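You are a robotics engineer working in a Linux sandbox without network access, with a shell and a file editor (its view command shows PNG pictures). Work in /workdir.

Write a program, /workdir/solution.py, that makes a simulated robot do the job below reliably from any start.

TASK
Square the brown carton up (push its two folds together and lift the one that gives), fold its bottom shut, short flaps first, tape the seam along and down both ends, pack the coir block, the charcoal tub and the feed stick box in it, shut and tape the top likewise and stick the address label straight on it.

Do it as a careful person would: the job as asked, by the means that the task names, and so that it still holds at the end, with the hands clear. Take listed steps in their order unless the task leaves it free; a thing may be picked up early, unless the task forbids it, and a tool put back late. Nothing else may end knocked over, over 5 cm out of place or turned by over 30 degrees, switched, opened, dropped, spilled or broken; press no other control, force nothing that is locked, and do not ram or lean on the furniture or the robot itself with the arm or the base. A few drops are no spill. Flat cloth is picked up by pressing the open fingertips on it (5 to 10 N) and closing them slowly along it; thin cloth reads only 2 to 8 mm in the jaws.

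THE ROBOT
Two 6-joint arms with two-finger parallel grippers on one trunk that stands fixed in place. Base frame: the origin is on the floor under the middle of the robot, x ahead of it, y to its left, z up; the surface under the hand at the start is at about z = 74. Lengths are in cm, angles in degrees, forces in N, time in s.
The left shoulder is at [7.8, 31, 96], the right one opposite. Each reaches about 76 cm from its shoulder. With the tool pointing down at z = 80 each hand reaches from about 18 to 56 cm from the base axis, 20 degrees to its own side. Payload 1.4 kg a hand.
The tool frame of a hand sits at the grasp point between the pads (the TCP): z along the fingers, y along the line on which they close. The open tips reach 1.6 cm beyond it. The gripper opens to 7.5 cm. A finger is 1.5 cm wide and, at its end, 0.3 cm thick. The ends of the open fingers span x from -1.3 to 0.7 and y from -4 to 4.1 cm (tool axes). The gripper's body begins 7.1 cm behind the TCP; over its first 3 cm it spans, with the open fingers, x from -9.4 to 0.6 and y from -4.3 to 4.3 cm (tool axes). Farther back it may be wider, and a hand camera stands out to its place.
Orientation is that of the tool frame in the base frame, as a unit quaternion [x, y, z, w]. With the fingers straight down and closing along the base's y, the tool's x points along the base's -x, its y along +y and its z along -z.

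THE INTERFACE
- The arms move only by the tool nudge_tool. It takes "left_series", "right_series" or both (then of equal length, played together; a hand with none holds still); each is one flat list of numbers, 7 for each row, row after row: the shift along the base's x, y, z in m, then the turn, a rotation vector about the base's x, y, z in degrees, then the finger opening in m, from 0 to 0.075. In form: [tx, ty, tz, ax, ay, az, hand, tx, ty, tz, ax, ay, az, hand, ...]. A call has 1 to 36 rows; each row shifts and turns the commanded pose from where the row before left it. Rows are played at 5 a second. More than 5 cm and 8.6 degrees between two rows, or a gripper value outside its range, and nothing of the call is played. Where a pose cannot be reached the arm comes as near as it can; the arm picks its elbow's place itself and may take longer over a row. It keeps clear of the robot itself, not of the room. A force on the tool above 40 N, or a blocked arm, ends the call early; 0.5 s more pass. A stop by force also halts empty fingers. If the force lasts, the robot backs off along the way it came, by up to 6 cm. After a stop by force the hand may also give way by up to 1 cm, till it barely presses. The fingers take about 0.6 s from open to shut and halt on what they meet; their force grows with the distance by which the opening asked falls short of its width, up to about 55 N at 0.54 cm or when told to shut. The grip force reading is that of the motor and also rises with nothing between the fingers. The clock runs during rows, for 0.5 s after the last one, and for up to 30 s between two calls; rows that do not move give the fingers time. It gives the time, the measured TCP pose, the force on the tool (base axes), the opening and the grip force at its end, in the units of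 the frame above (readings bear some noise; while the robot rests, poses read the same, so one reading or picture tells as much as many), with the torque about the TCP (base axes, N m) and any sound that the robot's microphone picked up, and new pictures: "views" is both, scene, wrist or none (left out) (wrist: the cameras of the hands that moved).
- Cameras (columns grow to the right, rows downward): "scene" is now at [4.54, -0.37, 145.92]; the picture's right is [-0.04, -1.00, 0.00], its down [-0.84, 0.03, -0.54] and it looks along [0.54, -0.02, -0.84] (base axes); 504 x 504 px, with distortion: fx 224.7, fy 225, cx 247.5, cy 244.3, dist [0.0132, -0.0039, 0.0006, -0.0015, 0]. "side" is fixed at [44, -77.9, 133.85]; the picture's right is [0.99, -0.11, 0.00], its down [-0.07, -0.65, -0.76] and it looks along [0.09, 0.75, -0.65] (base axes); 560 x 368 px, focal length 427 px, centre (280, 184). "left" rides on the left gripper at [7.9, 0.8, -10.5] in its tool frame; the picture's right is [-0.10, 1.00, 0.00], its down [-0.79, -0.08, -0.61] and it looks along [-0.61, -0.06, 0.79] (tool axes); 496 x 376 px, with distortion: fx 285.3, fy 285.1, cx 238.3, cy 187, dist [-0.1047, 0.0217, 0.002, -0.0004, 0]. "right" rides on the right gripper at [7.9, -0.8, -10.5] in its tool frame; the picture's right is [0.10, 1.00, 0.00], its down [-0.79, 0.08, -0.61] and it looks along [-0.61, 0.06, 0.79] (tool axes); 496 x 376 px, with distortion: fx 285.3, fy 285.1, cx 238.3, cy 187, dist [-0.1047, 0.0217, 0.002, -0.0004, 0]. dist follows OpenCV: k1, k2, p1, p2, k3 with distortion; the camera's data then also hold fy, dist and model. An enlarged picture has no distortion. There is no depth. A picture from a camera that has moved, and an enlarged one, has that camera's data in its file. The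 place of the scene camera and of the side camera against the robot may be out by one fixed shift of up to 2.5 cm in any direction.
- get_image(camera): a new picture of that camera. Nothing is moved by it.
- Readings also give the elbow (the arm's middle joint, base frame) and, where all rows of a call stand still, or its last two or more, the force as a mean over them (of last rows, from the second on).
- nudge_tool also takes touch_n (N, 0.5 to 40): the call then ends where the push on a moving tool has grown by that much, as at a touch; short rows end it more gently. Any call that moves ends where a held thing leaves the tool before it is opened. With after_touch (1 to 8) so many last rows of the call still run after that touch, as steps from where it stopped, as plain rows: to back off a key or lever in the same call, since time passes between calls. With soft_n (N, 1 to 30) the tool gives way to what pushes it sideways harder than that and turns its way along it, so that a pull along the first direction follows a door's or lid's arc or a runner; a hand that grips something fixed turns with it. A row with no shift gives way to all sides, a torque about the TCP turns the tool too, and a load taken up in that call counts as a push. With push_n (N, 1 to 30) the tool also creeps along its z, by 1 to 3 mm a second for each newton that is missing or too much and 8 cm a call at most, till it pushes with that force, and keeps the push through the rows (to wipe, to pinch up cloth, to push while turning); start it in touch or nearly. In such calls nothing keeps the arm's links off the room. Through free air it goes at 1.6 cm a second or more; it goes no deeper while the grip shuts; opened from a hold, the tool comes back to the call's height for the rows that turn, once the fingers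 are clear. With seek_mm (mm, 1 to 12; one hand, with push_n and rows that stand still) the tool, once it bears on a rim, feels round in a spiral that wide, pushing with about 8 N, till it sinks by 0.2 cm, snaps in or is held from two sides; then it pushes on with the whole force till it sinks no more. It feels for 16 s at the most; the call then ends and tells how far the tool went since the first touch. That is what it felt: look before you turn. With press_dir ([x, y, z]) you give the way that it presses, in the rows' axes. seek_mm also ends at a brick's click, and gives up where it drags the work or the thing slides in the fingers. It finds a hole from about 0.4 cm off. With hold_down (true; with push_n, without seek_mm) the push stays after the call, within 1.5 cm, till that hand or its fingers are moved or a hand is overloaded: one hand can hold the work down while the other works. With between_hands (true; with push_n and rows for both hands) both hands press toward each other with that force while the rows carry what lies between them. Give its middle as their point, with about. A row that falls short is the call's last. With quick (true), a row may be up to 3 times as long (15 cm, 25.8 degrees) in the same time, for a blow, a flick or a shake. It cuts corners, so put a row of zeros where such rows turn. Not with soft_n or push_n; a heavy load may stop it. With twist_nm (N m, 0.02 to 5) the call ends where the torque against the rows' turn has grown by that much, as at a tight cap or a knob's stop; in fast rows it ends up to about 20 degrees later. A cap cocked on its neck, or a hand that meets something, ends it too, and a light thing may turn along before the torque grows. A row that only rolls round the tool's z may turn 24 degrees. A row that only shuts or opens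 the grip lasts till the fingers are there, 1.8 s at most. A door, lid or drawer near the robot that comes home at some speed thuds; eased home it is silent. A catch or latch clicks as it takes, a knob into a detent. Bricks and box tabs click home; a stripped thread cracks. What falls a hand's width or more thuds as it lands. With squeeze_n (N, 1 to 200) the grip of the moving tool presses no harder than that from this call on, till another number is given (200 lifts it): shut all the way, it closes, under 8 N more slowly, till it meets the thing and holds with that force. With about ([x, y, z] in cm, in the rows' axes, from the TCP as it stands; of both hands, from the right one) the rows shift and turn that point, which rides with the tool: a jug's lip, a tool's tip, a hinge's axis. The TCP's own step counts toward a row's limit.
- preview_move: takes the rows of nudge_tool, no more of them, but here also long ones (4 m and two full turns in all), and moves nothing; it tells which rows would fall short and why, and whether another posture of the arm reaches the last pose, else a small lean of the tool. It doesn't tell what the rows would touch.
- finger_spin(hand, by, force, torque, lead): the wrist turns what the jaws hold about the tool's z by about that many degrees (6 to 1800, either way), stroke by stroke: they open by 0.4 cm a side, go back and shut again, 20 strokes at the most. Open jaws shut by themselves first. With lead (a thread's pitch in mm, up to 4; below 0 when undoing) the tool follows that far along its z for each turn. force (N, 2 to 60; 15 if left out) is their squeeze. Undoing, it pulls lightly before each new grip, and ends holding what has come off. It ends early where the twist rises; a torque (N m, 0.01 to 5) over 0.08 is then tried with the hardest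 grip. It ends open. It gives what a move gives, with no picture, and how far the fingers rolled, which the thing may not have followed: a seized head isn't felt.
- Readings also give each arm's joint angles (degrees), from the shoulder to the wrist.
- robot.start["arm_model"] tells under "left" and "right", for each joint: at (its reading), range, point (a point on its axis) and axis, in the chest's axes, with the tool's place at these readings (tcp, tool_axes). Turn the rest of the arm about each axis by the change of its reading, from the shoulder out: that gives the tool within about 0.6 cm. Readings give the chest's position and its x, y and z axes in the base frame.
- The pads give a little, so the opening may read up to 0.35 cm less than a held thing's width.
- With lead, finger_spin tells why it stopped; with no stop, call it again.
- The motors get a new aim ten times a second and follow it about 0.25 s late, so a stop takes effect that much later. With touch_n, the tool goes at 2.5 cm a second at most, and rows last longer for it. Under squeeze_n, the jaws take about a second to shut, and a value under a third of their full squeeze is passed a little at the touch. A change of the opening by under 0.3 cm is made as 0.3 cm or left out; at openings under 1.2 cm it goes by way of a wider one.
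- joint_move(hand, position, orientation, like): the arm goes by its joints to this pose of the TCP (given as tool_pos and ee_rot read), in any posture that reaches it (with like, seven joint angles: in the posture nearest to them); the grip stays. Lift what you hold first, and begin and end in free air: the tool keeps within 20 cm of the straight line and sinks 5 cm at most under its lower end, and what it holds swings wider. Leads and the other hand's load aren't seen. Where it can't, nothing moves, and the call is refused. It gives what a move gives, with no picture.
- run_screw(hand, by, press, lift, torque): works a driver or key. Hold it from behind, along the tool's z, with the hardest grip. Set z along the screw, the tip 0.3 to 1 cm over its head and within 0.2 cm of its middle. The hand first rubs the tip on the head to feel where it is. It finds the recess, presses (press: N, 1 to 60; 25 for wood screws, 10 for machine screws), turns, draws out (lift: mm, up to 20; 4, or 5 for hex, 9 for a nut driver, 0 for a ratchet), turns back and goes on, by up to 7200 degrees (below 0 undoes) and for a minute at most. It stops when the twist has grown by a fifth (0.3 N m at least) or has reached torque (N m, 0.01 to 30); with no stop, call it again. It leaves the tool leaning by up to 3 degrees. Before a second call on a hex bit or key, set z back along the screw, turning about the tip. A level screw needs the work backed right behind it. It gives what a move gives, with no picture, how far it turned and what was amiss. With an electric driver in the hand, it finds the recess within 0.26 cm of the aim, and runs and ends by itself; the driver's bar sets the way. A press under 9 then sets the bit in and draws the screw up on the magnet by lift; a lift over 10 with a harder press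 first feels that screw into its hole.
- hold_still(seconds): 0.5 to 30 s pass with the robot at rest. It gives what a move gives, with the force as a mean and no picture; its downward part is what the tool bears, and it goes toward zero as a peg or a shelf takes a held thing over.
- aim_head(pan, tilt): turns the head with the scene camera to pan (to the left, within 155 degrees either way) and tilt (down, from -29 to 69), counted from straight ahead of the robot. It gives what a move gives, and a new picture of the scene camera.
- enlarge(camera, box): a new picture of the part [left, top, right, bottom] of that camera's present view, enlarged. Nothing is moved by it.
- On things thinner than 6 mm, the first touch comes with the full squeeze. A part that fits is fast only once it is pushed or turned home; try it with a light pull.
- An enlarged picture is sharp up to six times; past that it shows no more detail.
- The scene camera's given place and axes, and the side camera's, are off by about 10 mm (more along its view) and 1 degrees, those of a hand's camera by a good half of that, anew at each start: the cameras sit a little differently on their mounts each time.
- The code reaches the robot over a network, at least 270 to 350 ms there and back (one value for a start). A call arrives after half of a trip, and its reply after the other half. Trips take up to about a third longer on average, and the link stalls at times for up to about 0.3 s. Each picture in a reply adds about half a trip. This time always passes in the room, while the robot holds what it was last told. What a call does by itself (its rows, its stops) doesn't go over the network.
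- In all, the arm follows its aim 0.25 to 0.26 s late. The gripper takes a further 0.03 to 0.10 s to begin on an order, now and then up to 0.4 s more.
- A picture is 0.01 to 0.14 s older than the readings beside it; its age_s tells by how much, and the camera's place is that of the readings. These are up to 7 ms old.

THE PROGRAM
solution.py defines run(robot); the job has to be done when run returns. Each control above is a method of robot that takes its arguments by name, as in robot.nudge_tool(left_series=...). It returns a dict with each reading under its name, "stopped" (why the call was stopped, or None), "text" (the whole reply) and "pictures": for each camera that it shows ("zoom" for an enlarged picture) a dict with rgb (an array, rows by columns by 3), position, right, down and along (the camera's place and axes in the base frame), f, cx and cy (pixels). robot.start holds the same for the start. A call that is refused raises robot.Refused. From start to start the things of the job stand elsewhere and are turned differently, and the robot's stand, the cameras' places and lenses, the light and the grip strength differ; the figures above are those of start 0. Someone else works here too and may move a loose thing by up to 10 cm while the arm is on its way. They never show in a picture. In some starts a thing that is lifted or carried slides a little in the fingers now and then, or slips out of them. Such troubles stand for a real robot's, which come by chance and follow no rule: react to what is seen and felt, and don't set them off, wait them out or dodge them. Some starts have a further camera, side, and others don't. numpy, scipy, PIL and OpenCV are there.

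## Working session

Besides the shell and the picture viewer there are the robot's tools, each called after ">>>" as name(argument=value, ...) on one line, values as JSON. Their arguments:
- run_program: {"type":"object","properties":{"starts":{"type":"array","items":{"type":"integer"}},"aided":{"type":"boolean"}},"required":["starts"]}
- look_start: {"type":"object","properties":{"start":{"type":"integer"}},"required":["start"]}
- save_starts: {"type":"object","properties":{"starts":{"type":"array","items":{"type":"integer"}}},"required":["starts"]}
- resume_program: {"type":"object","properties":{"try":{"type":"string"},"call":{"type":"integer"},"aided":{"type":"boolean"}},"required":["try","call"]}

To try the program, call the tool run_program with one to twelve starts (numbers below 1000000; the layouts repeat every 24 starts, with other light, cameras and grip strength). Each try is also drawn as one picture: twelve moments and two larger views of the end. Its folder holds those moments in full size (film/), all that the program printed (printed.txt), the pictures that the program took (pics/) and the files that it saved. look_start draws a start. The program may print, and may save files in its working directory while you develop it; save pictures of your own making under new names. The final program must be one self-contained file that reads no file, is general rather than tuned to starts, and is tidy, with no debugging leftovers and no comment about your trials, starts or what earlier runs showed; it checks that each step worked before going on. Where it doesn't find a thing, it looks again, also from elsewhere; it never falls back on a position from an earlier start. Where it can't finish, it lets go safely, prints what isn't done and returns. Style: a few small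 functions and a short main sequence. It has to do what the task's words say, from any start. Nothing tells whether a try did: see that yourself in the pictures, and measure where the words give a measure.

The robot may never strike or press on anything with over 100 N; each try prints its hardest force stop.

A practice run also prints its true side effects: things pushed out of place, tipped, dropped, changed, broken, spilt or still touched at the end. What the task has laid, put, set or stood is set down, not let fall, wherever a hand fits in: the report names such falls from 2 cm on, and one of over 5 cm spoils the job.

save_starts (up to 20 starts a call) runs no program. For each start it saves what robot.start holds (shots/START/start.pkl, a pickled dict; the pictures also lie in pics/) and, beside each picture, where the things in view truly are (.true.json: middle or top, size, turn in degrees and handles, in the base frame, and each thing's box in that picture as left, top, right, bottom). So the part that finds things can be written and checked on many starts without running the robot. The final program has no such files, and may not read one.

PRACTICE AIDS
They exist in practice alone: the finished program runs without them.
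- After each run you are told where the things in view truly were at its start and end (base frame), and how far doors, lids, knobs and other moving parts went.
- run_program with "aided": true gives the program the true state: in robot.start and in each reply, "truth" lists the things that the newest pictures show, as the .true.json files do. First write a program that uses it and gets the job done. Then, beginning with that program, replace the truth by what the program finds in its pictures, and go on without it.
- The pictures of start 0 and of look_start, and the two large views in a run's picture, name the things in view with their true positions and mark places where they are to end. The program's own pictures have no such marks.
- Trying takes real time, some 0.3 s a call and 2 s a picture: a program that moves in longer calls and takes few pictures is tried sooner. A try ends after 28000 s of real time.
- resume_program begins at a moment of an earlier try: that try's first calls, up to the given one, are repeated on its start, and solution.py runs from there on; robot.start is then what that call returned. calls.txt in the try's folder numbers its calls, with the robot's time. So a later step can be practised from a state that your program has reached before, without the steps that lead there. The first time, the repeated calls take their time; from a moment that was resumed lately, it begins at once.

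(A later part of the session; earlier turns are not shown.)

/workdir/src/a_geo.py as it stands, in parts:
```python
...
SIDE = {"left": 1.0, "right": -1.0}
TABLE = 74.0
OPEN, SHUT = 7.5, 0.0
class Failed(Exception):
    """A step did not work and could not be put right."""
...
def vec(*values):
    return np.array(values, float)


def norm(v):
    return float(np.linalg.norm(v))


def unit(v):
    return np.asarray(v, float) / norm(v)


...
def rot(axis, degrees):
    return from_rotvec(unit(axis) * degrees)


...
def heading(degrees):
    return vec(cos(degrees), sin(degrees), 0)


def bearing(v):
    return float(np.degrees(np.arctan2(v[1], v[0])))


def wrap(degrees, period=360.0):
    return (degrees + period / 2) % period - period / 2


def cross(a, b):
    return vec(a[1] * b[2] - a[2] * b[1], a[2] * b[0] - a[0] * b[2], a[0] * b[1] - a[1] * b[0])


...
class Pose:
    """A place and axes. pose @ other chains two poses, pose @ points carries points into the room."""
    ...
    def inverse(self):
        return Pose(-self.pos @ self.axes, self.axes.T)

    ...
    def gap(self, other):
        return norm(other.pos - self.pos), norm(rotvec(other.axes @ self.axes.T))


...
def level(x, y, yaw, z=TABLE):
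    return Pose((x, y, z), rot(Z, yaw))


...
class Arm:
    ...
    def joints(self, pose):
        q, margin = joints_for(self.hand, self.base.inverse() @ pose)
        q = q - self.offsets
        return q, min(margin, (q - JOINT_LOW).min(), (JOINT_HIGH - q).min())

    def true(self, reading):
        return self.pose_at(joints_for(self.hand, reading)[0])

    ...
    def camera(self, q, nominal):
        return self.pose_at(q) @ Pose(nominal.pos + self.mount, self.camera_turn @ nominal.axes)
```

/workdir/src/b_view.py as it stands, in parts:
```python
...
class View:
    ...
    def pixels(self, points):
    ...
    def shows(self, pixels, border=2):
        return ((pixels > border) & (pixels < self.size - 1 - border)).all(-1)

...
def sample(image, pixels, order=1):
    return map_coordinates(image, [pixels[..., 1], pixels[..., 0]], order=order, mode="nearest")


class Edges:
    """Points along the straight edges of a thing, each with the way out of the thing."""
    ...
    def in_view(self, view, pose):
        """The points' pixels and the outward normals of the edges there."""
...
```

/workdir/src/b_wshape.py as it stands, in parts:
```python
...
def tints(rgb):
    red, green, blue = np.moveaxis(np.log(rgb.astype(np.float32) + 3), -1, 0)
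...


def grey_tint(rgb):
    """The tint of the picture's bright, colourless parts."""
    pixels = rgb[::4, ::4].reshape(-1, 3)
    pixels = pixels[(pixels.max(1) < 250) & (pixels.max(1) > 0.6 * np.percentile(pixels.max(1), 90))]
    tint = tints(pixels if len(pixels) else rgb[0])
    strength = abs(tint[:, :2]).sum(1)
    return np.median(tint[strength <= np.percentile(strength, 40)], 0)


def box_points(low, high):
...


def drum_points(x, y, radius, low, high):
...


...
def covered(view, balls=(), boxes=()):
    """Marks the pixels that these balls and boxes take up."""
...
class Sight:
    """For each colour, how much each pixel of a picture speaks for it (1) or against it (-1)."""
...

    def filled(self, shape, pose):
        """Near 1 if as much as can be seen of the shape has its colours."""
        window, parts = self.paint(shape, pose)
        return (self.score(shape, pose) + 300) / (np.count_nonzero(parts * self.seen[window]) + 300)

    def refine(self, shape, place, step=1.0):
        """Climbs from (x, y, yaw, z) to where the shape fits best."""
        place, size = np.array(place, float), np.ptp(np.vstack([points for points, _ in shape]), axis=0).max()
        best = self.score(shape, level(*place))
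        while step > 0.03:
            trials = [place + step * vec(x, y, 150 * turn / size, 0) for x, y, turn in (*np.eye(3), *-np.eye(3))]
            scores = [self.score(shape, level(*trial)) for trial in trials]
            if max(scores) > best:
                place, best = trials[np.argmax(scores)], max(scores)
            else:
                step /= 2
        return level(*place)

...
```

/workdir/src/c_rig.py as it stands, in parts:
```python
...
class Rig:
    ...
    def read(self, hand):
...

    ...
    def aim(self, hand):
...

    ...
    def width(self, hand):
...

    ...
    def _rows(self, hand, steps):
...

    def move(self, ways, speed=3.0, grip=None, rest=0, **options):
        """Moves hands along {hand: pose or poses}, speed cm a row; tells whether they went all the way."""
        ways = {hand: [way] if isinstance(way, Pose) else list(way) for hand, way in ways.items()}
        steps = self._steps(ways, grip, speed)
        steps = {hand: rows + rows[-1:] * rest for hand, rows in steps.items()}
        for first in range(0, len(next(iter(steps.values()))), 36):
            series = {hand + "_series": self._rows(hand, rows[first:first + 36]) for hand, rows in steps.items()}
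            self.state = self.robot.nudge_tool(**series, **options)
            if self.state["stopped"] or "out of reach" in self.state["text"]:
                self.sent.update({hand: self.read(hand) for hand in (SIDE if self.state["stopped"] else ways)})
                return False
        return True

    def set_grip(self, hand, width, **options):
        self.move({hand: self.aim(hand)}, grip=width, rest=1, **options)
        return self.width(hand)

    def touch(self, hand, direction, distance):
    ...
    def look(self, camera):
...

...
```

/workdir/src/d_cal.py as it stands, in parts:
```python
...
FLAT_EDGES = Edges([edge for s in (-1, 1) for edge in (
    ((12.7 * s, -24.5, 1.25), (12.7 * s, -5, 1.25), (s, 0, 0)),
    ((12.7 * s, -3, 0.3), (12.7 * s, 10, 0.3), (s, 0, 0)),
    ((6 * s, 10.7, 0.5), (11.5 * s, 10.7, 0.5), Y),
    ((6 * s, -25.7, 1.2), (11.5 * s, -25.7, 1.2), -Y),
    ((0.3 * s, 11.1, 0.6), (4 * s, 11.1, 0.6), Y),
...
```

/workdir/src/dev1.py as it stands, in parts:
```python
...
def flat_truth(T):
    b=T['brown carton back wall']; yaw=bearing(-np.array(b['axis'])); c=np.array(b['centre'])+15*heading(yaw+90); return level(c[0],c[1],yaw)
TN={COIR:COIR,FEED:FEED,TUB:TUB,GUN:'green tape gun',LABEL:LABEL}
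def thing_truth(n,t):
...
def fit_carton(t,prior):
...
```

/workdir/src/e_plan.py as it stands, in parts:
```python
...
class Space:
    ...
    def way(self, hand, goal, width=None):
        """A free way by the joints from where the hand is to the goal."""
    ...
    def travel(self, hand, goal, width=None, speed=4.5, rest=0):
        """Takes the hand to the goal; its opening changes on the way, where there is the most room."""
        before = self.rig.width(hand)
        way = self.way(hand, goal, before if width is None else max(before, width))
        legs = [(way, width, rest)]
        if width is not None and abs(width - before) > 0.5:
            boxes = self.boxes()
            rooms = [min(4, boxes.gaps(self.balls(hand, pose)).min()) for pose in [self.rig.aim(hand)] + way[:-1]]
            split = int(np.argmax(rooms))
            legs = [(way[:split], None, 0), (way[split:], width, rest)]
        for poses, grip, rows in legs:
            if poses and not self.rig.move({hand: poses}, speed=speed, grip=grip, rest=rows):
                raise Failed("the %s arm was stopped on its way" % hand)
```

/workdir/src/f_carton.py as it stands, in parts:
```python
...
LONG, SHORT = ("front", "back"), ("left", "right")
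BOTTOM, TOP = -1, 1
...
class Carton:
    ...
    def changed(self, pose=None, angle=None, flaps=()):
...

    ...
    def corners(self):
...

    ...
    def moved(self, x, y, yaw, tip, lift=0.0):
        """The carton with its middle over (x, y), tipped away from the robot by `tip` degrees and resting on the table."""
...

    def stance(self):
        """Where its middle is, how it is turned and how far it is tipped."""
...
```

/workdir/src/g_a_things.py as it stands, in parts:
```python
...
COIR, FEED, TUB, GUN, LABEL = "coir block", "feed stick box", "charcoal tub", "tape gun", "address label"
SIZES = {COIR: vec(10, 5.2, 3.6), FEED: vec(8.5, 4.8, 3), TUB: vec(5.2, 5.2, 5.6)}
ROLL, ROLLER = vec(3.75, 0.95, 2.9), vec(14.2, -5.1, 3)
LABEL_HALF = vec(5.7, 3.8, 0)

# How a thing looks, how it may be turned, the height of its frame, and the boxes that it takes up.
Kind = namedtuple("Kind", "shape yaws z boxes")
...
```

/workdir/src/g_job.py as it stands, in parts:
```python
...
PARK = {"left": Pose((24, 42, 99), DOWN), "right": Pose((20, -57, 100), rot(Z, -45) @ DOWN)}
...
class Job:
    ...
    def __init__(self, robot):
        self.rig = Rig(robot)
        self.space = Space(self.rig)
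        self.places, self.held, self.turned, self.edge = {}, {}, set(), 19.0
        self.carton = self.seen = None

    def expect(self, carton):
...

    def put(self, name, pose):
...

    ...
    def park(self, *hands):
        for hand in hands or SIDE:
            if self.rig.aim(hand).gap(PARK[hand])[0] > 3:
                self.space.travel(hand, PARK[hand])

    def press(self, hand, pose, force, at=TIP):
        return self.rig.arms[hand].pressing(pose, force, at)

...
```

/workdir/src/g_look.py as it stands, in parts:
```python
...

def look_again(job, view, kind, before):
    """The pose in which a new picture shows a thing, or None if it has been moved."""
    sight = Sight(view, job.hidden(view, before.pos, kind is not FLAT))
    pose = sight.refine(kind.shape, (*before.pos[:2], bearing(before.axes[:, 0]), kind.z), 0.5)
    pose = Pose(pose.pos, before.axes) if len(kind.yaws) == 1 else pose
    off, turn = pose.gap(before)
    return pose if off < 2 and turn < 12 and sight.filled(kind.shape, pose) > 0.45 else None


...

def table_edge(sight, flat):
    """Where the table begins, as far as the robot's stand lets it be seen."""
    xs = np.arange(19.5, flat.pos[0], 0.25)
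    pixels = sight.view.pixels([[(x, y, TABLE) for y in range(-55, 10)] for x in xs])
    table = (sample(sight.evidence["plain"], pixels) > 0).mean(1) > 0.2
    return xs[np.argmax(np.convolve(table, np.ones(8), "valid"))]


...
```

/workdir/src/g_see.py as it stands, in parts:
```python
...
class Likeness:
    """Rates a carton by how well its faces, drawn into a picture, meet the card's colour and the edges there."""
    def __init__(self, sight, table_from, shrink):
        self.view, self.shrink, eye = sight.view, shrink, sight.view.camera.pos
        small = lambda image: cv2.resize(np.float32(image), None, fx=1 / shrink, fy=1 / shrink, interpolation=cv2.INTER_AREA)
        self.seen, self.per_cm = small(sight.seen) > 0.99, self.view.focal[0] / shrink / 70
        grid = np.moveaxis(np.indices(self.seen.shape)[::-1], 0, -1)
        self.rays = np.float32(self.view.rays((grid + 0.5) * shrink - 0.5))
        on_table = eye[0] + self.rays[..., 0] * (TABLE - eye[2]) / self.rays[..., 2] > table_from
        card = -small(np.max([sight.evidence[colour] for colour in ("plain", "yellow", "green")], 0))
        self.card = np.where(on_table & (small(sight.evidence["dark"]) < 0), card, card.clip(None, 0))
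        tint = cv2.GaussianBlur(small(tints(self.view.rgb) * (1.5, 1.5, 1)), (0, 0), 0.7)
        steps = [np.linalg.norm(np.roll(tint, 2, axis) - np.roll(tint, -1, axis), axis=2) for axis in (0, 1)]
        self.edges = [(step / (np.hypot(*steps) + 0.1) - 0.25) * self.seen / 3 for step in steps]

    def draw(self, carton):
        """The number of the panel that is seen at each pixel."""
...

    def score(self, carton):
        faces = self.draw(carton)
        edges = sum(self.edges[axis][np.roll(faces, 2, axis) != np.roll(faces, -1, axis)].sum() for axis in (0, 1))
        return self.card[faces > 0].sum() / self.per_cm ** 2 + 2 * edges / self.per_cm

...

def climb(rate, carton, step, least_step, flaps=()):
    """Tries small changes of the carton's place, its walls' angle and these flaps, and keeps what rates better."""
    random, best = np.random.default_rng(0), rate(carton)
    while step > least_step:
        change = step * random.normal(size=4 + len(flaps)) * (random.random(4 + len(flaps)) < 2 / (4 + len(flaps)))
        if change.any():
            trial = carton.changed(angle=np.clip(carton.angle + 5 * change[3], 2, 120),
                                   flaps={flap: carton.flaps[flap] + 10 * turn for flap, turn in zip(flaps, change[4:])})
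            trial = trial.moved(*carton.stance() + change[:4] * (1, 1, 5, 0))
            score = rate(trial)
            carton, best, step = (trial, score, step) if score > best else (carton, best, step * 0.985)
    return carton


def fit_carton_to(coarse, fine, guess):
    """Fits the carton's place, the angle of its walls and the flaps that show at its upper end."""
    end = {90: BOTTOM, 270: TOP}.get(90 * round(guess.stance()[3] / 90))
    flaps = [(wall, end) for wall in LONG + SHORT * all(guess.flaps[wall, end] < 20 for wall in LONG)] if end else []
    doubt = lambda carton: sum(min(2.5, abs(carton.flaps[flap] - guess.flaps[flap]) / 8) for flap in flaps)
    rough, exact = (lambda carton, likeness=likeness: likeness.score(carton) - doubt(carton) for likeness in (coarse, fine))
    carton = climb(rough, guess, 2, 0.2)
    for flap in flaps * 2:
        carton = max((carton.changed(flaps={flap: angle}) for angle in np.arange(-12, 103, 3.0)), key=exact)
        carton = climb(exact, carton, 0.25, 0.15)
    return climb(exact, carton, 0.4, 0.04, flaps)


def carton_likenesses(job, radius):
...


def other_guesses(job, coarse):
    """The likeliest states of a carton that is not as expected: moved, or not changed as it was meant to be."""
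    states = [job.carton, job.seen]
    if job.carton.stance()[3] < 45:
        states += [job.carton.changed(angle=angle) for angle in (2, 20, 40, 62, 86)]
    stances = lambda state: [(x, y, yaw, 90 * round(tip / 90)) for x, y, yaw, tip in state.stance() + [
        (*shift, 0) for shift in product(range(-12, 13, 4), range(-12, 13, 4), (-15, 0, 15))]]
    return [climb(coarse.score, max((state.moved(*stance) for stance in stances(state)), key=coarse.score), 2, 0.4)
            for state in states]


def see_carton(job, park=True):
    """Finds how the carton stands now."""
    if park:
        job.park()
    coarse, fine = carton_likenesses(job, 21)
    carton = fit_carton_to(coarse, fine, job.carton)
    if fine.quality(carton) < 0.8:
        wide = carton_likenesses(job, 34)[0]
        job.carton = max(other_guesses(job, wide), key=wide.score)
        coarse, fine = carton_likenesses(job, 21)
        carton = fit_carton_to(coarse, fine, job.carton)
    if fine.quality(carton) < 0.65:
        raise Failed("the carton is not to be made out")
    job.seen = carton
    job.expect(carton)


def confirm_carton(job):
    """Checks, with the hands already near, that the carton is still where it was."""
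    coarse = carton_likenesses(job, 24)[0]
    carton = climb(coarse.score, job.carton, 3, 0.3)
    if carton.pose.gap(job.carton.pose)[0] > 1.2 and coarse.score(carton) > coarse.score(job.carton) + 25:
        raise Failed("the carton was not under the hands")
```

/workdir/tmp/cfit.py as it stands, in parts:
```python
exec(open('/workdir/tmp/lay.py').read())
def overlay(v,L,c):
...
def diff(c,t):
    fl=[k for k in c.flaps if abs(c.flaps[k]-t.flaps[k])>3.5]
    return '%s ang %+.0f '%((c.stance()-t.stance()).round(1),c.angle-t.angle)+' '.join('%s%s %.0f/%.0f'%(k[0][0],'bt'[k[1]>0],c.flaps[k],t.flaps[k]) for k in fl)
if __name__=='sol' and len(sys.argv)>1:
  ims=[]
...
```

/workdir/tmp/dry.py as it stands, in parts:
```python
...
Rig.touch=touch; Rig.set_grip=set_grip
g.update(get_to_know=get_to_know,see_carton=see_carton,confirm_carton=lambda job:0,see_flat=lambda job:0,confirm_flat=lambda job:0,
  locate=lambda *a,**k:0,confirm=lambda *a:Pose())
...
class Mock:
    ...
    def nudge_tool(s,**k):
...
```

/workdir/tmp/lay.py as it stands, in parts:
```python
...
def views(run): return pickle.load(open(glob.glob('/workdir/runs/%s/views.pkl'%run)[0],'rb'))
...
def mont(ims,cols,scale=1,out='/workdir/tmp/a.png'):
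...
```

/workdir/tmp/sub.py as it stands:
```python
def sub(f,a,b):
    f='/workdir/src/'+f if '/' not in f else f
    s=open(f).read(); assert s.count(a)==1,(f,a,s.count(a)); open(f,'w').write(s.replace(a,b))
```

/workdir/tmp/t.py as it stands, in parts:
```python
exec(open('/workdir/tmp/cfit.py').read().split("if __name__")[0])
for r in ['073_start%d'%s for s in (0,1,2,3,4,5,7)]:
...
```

```bash
cd /workdir; cp -r src old/src_073; python - <<'EOF'
exec(open('/workdir/tmp/sub.py').read())
# kinds with rims
s=open('src/g_a_things.py').read()
s=s[:s.index('# How a thing looks')]+'''# How a thing looks, how it may be turned, the height of its frame, the boxes that it takes up, and its upper edges.
Kind = namedtuple("Kind", "shape yaws z boxes rim")


def rim_of(*parts):
    """The edges round the upper faces of boxes and drums."""
    loops = [cv2.convexHull(np.float32(part[:, :2]))[:, 0] @ np.eye(2, 3) + Z * part[:, 2].max() for part in parts]
    return Edges([(a, b, cross(b - a, Z)) for loop in loops for a, b in zip(loop, np.roll(loop, -1, 0))])


def good_kind(name, shape, yaws=range(0, 180, 30)):
    return Kind(shape, yaws, TABLE, [(Pose(Z * SIZES[name][2] / 2), SIZES[name] / 2)],
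                rim_of(np.vstack([points for points, _ in shape])))


GUN_SHAPE = [(drum_points(*ROLL[:2], 5.4, 0.4, 5.4), "rust"), (drum_points(*ROLL[:2], 3.8, 5.4, 5.6), "green"),
             (box_points((-15.3, -2.8, 1.4), (-2.2, -0.6, 4.6)), "green")]
KINDS = {
    COIR: good_kind(COIR, [(box_points((low, -2.6, 0), (high, 2.6, 3.6)), colour)
                           for low, high, colour in ((-5, -2.7, "rust"), (2.7, 5, "rust"), (-2.7, 2.7, "plain"))]),
    FEED: good_kind(FEED, [(box_points((-4.25, -2.4, 0), (4.25, 2.4, 3)), "yellow")]),
    TUB: good_kind(TUB, [(drum_points(0, 0, 2.6, 0, 5.6), "dark")], [0]),
    GUN: Kind(GUN_SHAPE, range(-30, 91, 30), TABLE,
              [(Pose(ROLL, rot(Z, angle)), vec(5, 2.1, 2.9)) for angle in (0, 45, 90, 135)]
              + [(Pose((-8.75, -1.7, 3)), vec(6.55, 1.1, 1.6)), (Pose((13.5, -4.3, 2.9)), vec(2, 2, 2.9))],
              rim_of(*(points for points, _ in GUN_SHAPE))),
    LABEL: Kind([(box_points((-3.3, -6, -7.5), (8.5, 6, 0)), "dark"), (box_points(-LABEL_HALF, LABEL_HALF), "plain")],
                range(-45, 46, 30), TABLE + 7.5, [(Pose((2.6, 0, -3.75)), vec(5.9, 6, 3.75))],
                rim_of(box_points(-LABEL_HALF, LABEL_HALF)))}
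FLAT = Kind([(box_points((-12.7, -26, 0), (12.7, 11, 0.8)), "card")], range(-60, 61, 20), TABLE, [], FLAT_EDGES)
'''
open('src/g_a_things.py','w').write(s)
s=open('src/g_look.py').read()
a=s.index('def look_again'); b=s.index('def table_edge')
s=s[:a]+'''def rim_strength(view, seen, rim, blur):
    """A function that tells how well the rim of a thing in some pose lies on the picture's edges, from 0 to 1."""
    tint = cv2.split(cv2.GaussianBlur(tints(view.rgb), (0, 0), blur))

    def strength(pose):
        at, normal = rim.in_view(view, pose)
        shown = view.shows(at, 2 * blur) & (sample(seen, at, 0) > 0)
        across = at[shown, None] + blur * normal[shown, None] * vec(-3, -1, 1, 3)[:, None]
        steps = np.linalg.norm([np.diff(sample(channel, across)) for channel in tint], axis=0)
        peak = (steps[:, 1] - steps[:, ::2].mean(1)).clip(0)
        return (peak / (peak + 0.04)).sum() / (len(peak) + 8)
    return strength


def look_again(job, view, kind, before):
    """The pose in which a new picture shows a thing, or None if it has been moved."""
    seen = np.uint8(~job.hidden(view, before.pos, kind is not FLAT))
    per_cm, pose = view.focal[0] / norm(view.camera.pos - before.pos), before
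    turn = 40 * (len(kind.yaws) > 1) / np.ptp(kind.rim.points, axis=0).max()
    for step, reach in ((0.5, 3), (0.2, 2), (0.08, 2)):
        strength = rim_strength(view, seen, kind.rim, max(1.2, 0.6 * step * per_cm))
        moves = step * np.array(list(product(range(-reach, reach + 1), range(-reach, reach + 1), {-2 * turn, 0, 2 * turn})))
        pose = max((pose @ level(*move, 0) for move in moves), key=strength)
    return pose if strength(pose) > 0.4 else None


def confirm(job, hand, name):
    """Checks from the approaching hand that a thing still lies there, and gives the small shift that it sees."""
    before = job.places[name]
    pose = look_again(job, job.rig.look(hand), KINDS[name], before)
    if pose is None:
        raise Failed("the %s was not under the hand" % name)
    job.put(name, pose)
    return pose @ before.inverse()


'''+s[b:]
open('src/g_look.py','w').write(s)
s=open('src/b_wshape.py').read()
a=s.index('    def filled'); b=s.index('    def refine')
open('src/b_wshape.py','w').write(s[:a]+s[b:])
EOF
cat > tmp/rimt.py <<'EOF'
exec(open('/workdir/tmp/lay.py').read())
ims=[]; res={}
_rs=rim_strength; LAST=[0]
def rim_strength(*a): LAST[0]=_rs(*a); return LAST[0]
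class J:
    def hidden(s,view,point,carton):
        nearer=lambda at:norm(at-view.camera.pos)<norm(point-view.camera.pos)+1
        return covered(view,[b for b in view.balls if nearer(b[:3])])
rng=np.random.default_rng(0)
for r in sys.argv[1:]:
    for v in views(r):
        if ' confirm:' in v.tag or 'confirm_flat' in v.tag:
            if 'flat' in v.tag: n='flat'; kind=FLAT; b=v.prior.pose; T=flat_truth(v.truth) if 'brown carton back wall' in v.truth else b
            else:
                n=min(v.places,key=lambda n:norm(v.places[n].pos-v.hands[v.source].pos)); kind=KINDS[n]; b=v.places[n]
                if TN[n] not in v.truth: continue
                T=thing_truth(n,v.truth)
            t0=time.time(); p=look_again(J(),v,kind,b); dt=time.time()-t0; s=LAST[0](p) if p else -1
            bad=[]
            for k in range(4):
                q=look_again(J(),v,kind,b+heading(rng.uniform(0,360))*rng.uniform(3,6)); bad.append(LAST[0](q) if q else 0)
            res.setdefault(n[:4],[]).append((s,norm((p or b).pos-T.pos),abs(wrap(bearing((p or b).axes[:,0])-bearing(T.axes[:,0]),180))*(n!=TUB),max(bad),dt))
            if s<.5 or res[n[:4]][-1][1]>.8 or max(bad):
                im=v.rgb.copy()
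                for x in v.pixels((p or b)@kind.rim.points): cv2.circle(im,tuple(int(a) for a in x),1,(255,0,0),-1)
                cv2.putText(im,'%s %d %.2f %.2f'%(r[9:],v.call,s,max(bad)),(3,20),0,.7,(0,255,0),2); ims.append(im)
for n,R in res.items():
    R=np.array(R); print(n,len(R),'strength',np.sort(R[:,0])[:6],'err',np.sort(R[:,1])[-4:],np.sort(R[:,2])[-3:],'bad',np.sort(R[:,3])[-4:],'t%.1f'%R[:,4].max())
if ims: mont(ims[:16],4,.65)
EOF
python tmp/rimt.py 073_start{0,1,2,3,4,5,6,7}
```

```text
tape 18 strength [-1.    0.46  0.46  0.48  0.48  0.49] err [ 0.71  0.81  0.95 10.68] [ 0.89  1.61 20.72] bad [0.   0.45 0.49 0.49] t0.1
flat 17 strength [0.63 0.64 0.65 0.66 0.66 0.67] err [0.33 0.36 0.38 0.46] [0.78 0.8  0.87] bad [0.47 0.48 0.48 0.58] t0.1
coir 11 strength [-1.   -1.   -1.   -1.    0.48  0.58] err [0.52 0.58 0.62 7.37] [1.11 2.59 3.5 ] bad [0.43 0.48 0.52 0.53] t0.1
feed 13 strength [-1.   -1.    0.63  0.66  0.67  0.68] err [0.34 0.4  3.05 8.99] [ 1.    3.69 10.52] bad [0.43 0.46 0.5  0.51] t0.1
char 8 strength [-1.   -1.    0.4   0.54  0.57  0.6 ] err [0.43 0.46 0.54 1.03] [0. 0. 0.] bad [0. 0. 0. 0.] t0.0
```

View /workdir/tmp/a.png

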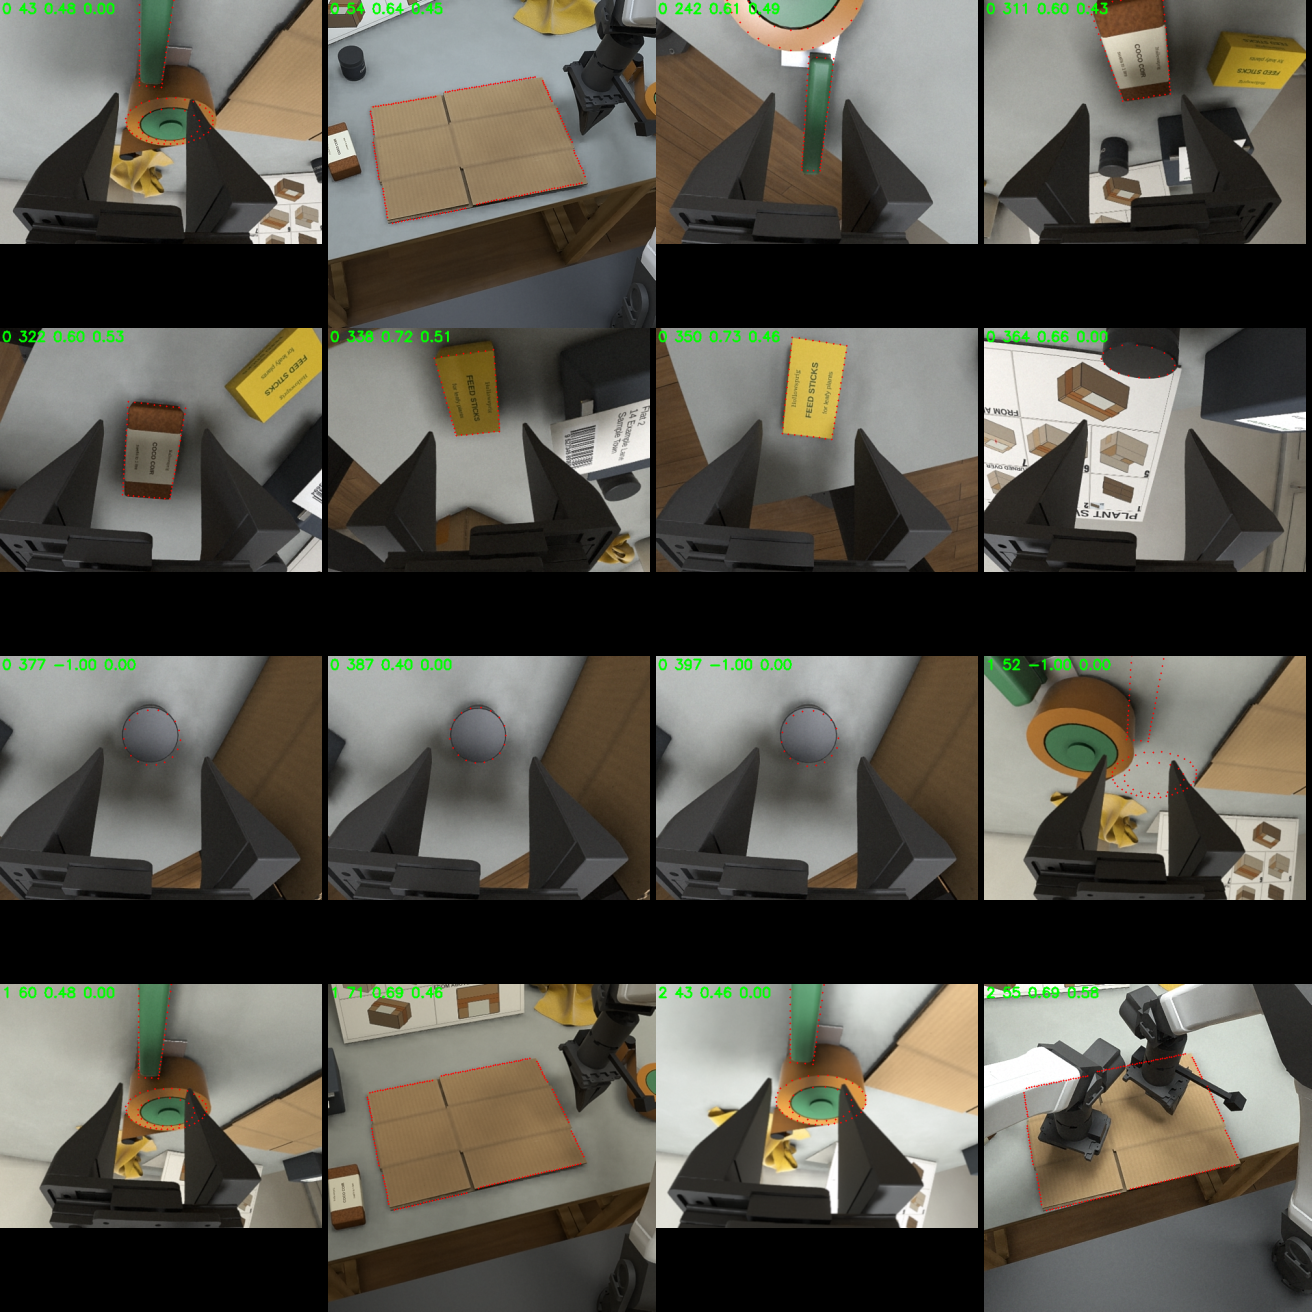

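```bash
cd /workdir; python - <<'EOF'
exec(open('/workdir/tmp/sub.py').read())
sub('g_look.py','''        across = at[shown, None] + blur * normal[shown, None] * vec(-3, -1, 1, 3)[:, None]
        steps = np.linalg.norm([np.diff(sample(channel, across)) for channel in tint], axis=0)
        peak = (steps[:, 1] - steps[:, ::2].mean(1)).clip(0)
        return (peak / (peak + 0.04)).sum() / (len(peak) + 8)
''','''        across = at[shown, None] + blur * normal[shown, None] * vec(-1.5, 0, 1.5)[:, None]
        steps = np.linalg.norm([np.diff(sample(channel, across)) for channel in tint], axis=0).sum(1) ** 2
        return (steps / (steps + 0.02)).sum() / (0.7 * len(steps) + 0.3 * len(at))
''')
sub('g_look.py','''    for step, reach in ((0.5, 3), (0.2, 2), (0.08, 2)):
        strength = rim_strength(view, seen, kind.rim, max(1.2, 0.6 * step * per_cm))
        moves = step * np.array(list(product(range(-reach, reach + 1), range(-reach, reach + 1), {-2 * turn, 0, 2 * turn})))
        pose = max((pose @ level(*move, 0) for move in moves), key=strength)
    return pose if strength(pose) > 0.4 else None
''','''    for step, reach in ((0.4, 14), (0.2, 3), (0.08, 2)):
        strength = rim_strength(view, seen, kind.rim, max(1, 0.4 * step * per_cm))
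        moves = step * np.array(list(product(range(-reach, reach + 1), range(-reach, reach + 1), {-2 * turn, 0, 2 * turn})))
        pose = max((pose @ level(*move, 0) for move in moves), key=lambda pose: strength(pose) - pose.gap(before)[0] / 80)
    return pose if strength(pose) > 0.3 and pose.gap(before)[0] < 1.7 else None
''')
sub('g_look.py',"strength(pose) - pose.gap(before)[0] / 80","strength(pose) - norm(pose.pos - before.pos) / 80")
EOF
python tmp/rimt.py 073_start{0,1,2,3,4,5,6,7}
```

```text
tape 18 strength [-1.    0.61  0.62  0.64  0.65  0.67] err [ 0.61  0.69  0.74 10.68] [ 0.78  0.79 20.72] bad [0. 0. 0. 0.] t0.7
flat 17 strength [0.64 0.69 0.69 0.69 0.7  0.7 ] err [0.25 0.27 0.32 0.5 ] [0.65 0.76 0.84] bad [0. 0. 0. 0.] t0.9
coir 11 strength [-1.    0.47  0.51  0.71  0.76  0.8 ] err [0.6  0.61 0.88 7.37] [0.94 1.85 2.59] bad [0.   0.   0.   0.42] t0.7
feed 13 strength [-1.   -1.    0.86  0.87  0.88  0.9 ] err [0.34 0.38 3.05 8.99] [ 1.    3.69 10.52] bad [0. 0. 0. 0.] t0.6
char 8 strength [-1.    0.75  0.75  0.75  0.84  0.87] err [0.32 0.45 0.93 1.59] [0. 0. 0.] bad [0. 0. 0. 0.] t0.2
```

```bash
cd /workdir; python - <<'EOF'
exec(open('/workdir/tmp/sub.py').read())
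# ---- rig
sub('c_rig.py','''        """Moves hands along {hand: pose or poses}, speed cm a row; tells whether they went all the way."""''',
'''        """Moves hands along {hand: pose or poses}, speed cm a row; with touch_n, tells whether they went all the way."""''')
sub('c_rig.py','''            self.state = self.robot.nudge_tool(**series, **options)
            if self.state["stopped"] or "out of reach" in self.state["text"]:
                self.sent.update({hand: self.read(hand) for hand in (SIDE if self.state["stopped"] else ways)})
                return False
        return True

    def set_grip(self, hand, width, **options):
        self.move({hand: self.aim(hand)}, grip=width, rest=1, **options)
        return self.width(hand)
''','''            stopped = self._play(series, options)
            if stopped and "touch_n" in options and "left the tool" not in stopped:
                return False
            if stopped:
                raise Failed("a move was " + stopped.split(";")[0])
        return True

    def _play(self, series, options):
        self.state = self.robot.nudge_tool(**{hand + "_series": rows for hand, rows in series.items()}, **options)
        for hand in SIDE:
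            if self.state["stopped"] or hand + " hand out of reach" in self.state["text"]:
                self.sent[hand] = self.read(hand)
        return self.state["stopped"]

    def set_grip(self, hand, width, rest=1, **options):
        self._play({hand: self._rows(hand, [(self.aim(hand), width)] * (1 + rest))}, options)
        return self.width(hand)
''')
sub('c_rig.py','''series = {hand + "_series": self._rows''','''series = {hand: self._rows''')
sub('e_plan.py','''            if poses and not self.rig.move({hand: poses}, speed=speed, grip=grip, rest=rows):
                raise Failed("the %s arm was stopped on its way" % hand)
''','''            if poses:
                self.rig.move({hand: poses}, speed=speed, grip=grip, rest=rows)
        if self.rig.pose(hand).gap(goal)[0] > 3:
            raise Failed("the %s hand did not get where it was sent" % hand)

    def withdraw(self, hand):
        """Takes a hand out of a tight place, upwards or back along its fingers, whichever is freer."""
        start, boxes, ways = self.rig.pose(hand), self.boxes(), []
        room = lambda pose: self.room(hand, pose, boxes)
        for direction in (Z, -start.axes[:, 2], unit(Z - start.axes[:, 2])):
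            ways.append([start])
            while room(ways[-1][-1]) < 2 and len(ways[-1]) < 14 and self.rig.arms[hand].joints(ways[-1][-1])[1] > 3:
                ways[-1].append(ways[-1][-1] + direction * 1.5)
        self.rig.move({hand: max(ways, key=lambda way: sum(min(0.3, room(pose)) - 0.4 for pose in way) + room(way[-1]))}, speed=1.5)
''')
# ---- job
sub('g_job.py','''            if self.rig.aim(hand).gap(PARK[hand])[0] > 3:
                self.space.travel(hand, PARK[hand])
''','''            if self.rig.read(hand).gap(PARK[hand])[0] > 4:
                self.space.travel(hand, self.rig.arms[hand].true(PARK[hand]))
''')
sub('g_job.py',"self.carton = self.seen = None\n","self.carton, self.seen, self.taped = None, None, set()\n")
sub('g_job.py','''    def press(self, hand''','''    def pinch(self, hand):
        if not 0.12 < self.rig.set_grip(hand, SHUT) < 0.6:
            raise Failed("the %s hand did not get hold of the flap" % hand)

    def press(self, hand''')
# ---- carton perception
s=open('src/g_see.py').read()
a=s.index('    def score(self'); b=s.index('def climb')
s=s[:a]+'''    def shading(self, carton, faces):
        """Where the brightness is as it should be (1) or not (-1): only outer faces that look upwards are bright."""
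        shades = [np.clip((pose.axes[2, 2] - 0.35) / 0.3, -1, 1) if (self.view.camera.pos - pose.pos) @ pose.axes[:, 2] > 0
                  else -1 for pose, _ in carton.boxes()]
        return np.float32([0] + shades)[faces] * self.lit

    def score(self, carton):
        faces = self.draw(carton)
        edges = sum(self.edges[axis][np.roll(faces, 2, axis) != np.roll(faces, -1, axis)].sum() for axis in (0, 1))
        return (self.card[faces > 0].sum() + 0.4 * self.shading(carton, faces).sum()) / self.per_cm ** 2 + 2 * edges / self.per_cm

    def quality(self, carton):
        """Near 1 if card, rightly shaded, fills the carton's outline and ends there."""
        faces, band = self.draw(carton), np.ones((2 * int(self.per_cm) + 1,) * 2, np.uint8)
        inside = np.uint8(faces > 0)
        share = lambda part, wrong: (wrong[part > 0] > 0.3).sum() / (20 + (part * self.seen).sum())
        return (1 - share(inside - cv2.erode(inside, band), -self.card) - share(cv2.dilate(inside, band) - inside, self.card)
                - share(inside, -self.shading(carton, faces)))


'''+s[b:]
s=s.replace('''        tint = cv2.GaussianBlur(small(tints''','''        self.lit = ((small(tints(self.view.rgb))[..., 2] - self.view.grey[2] + 0.5) / 0.2).clip(-1, 1) * (self.card > 0.3)
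        tint = cv2.GaussianBlur(small(tints''')
s=s.replace('''def fit_carton_to(coarse, fine, guess):''','''def fit_carton_to(coarse, fine, guess, shut):''')
s=s.replace('''    flaps = [(wall, end) for wall in LONG + SHORT * all(guess.flaps[wall, end] < 20 for wall in LONG)] if end else []
''','''    walls = () if end in (None, *shut) else LONG + SHORT * all(guess.flaps[wall, end] < 20 for wall in LONG)
    flaps = [(wall, end) for wall in walls]
''')
a=s.index('def other_guesses')
s=s[:a]+'''def other_guesses(job, coarse):
    """The likeliest states of a carton that is not as expected: moved, toppled, or not changed as it was meant to be."""
    states = [(job.carton, 0), (job.seen, 0)]
    if job.carton.stance()[3] < 45:
        states += [(job.carton.changed(angle=angle), 0) for angle in (2, 20, 40, 62, 86)]
    else:
        states += [(job.carton, -90), (job.carton, 90)]
    for state, toppled in states:
        x, y, yaw, tip = state.stance()
        places = product(x + np.arange(-16, 17, 4), y + np.arange(-16, 17, 4), yaw + vec(-15, 0, 15))
        guess = max((state.moved(*place, 90 * round(tip / 90) + toppled) for place in places), key=coarse.score)
        guess = climb(coarse.score, guess, 2, 0.4)
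        yield coarse.score(guess) - abs(toppled) / 6, guess


def carton_nearby(job):
    """The expected carton, or the same one elsewhere if the picture clearly says so; the hands may hide much of it."""
    coarse = carton_likenesses(job, 24)[0]
    carton = climb(coarse.score, job.carton, 3, 0.3)
    moved = abs(carton.corners() - job.carton.corners()).max() > 1.5
    return carton if moved and coarse.score(carton) > coarse.score(job.carton) + 25 else job.carton


def confirm_carton(job):
    if carton_nearby(job) is not job.carton:
        raise Failed("the carton was not under the hands")


def see_carton(job, shut=None):
    """Parks the hands and finds how the carton stands; they stay where they are if they hold one end shut."""
    if shut is None:
        job.expect(carton_nearby(job))
        job.park()
    coarse, fine = carton_likenesses(job, 21)
    carton = fit_carton_to(coarse, fine, job.carton, job.taped | {shut})
    if fine.quality(carton) < 0.75 and shut is None:
        job.expect(max(other_guesses(job, carton_likenesses(job, 36)[0]), key=lambda guess: guess[0])[1])
        coarse, fine = carton_likenesses(job, 21)
        carton = fit_carton_to(coarse, fine, job.carton, job.taped)
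    if fine.quality(carton) < 0.6:
        raise Failed("the carton is not to be made out")
    job.seen = carton
    job.expect(carton)
'''
open('src/g_see.py','w').write(s)
EOF
cat > tmp/cfit2.py <<'EOF'
"""refit the final views of see_carton: RUN_startN..."""
exec(open('/workdir/tmp/cfit.py').read().split("if __name__")[0])
ims=[]
for r in sys.argv[1:]:
    job=ck(r,0); Q=[]
    for v in views(r):
        if hasattr(v,'fit') and v.true.err<.4:
            step=int(v.tag.split()[0]); shut={BOTTOM} if step>6 or step==6 and v.hands['left'].pos[1]<30 else set()
            g=v.prior.changed(flaps={(w,BOTTOM):90 for w in LONG+SHORT} if step>6 or step==6 and min(v.prior.flaps[w,BOTTOM] for w in LONG)>80 else {}); g=g.moved(*g.stance())
            s=Sight(v,covered(v,v.balls)); C,F=Likeness(s,job.edge,3),Likeness(s,job.edge,1.5); c=fit_carton_to(C,F,g,shut); q=F.quality(c)
            t=fit_carton(v.truth,v.true); t=t if t.err<.4 else v.true; d=(c.stance()-t.stance()); fl=[k for k in c.flaps if k in getattr(t,'obs',()) and k[1] not in shut and abs(c.flaps[k]-t.flaps[k])>5 and (k[0] in LONG or step==4)]
            Q.append(q)
            if q<.8 or abs(d[:2]).max()>.6 or abs(d[2:]).max()>2 or fl or abs(c.angle-t.angle)>2.5:
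                print(r[4:],step,v.call,d.round(1),'ang %+.0f q %.2f'%(c.angle-t.angle,q),' '.join('%s%s %.0f/%.0f'%(k[0][0],'bt'[k[1]>0],c.flaps[k],t.flaps[k]) for k in fl)); ims.append(overlay(v,F,c))
    print(r,len(Q),np.percentile(Q,[10,50,90]))
if ims: mont(ims[:12],4,.7)
EOF
(python tmp/cfit2.py 073_start{0,2,4} > /tmp/o1.txt &  python tmp/cfit2.py 073_start{3,5,7} > /tmp/o2.txt; wait); cat /tmp/o1.txt /tmp/o2.txt
```

```text
start0 5 177 [ 0.2  5.8  2.  27. ] ang -34 q 0.55 fb 56/48 bb 54/33
start0 6 186 [-0.8  0.4  0.5  2.9] ang -1 q 0.71 fb 43/50
073_start0 27 [0.81 0.9  0.95]
start2 5 164 [ -3.2  -0.6 -16.1 -88.7] ang +14 q 0.33 
start2 5 169 [ -3.3  -0.6 -15.4 -88.7] ang +13 q 0.32 
073_start2 10 [0.33 0.91 0.96]
start4 4 133 [-0.  -0.1 -0.2 -0.1] ang -0 q 0.87 lb 56/50
start4 4 149 [-0.1 -0.1 -0.  -0.2] ang +0 q 0.85 rb 91/96
start4 5 170 [-0.1 -0.2 -0.2 -0.1] ang +0 q 0.78 
start4 5 180 [-0.1 -0.2  0.  -0.2] ang +1 q 0.80 
073_start4 20 [0.82 0.87 0.92]
start3 6 210 [-0.1  0.2 -0.3 -0.1] ang -0 q 0.94 fb 80/90
start3 9 291 [ 0.1 -0.  -0.4  0.1] ang -1 q 0.80 
073_start3 17 [0.8  0.91 0.94]
start5 5 177 [-0.1  0.3  0.2  0.1] ang -0 q 0.79 
073_start5 19 [0.82 0.91 0.92]
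start7 6 251 [-0.   0.1 -1.   0.1] ang -0 q 0.93 fb 81/90
start7 7 277 [-4.6 -0.8 -3.9 89.5] ang -1 q 0.45 ft 80/-0
start7 8 289 [-4.8 -1.1 -0.9 89.6] ang -3 q 0.41 
start7 8 299 [-4.9 -0.8 -0.9 89.5] ang -2 q 0.40 
start7 8 330 [-4.8 -0.9 -2.1 90. ] ang -5 q 0.47 ft 80/17
start7 11 388 [-4.2 -1.5 -0.8 92.6] ang -8 q 0.41 ft -3/17
073_start7 19 [0.41 0.87 0.94]
```

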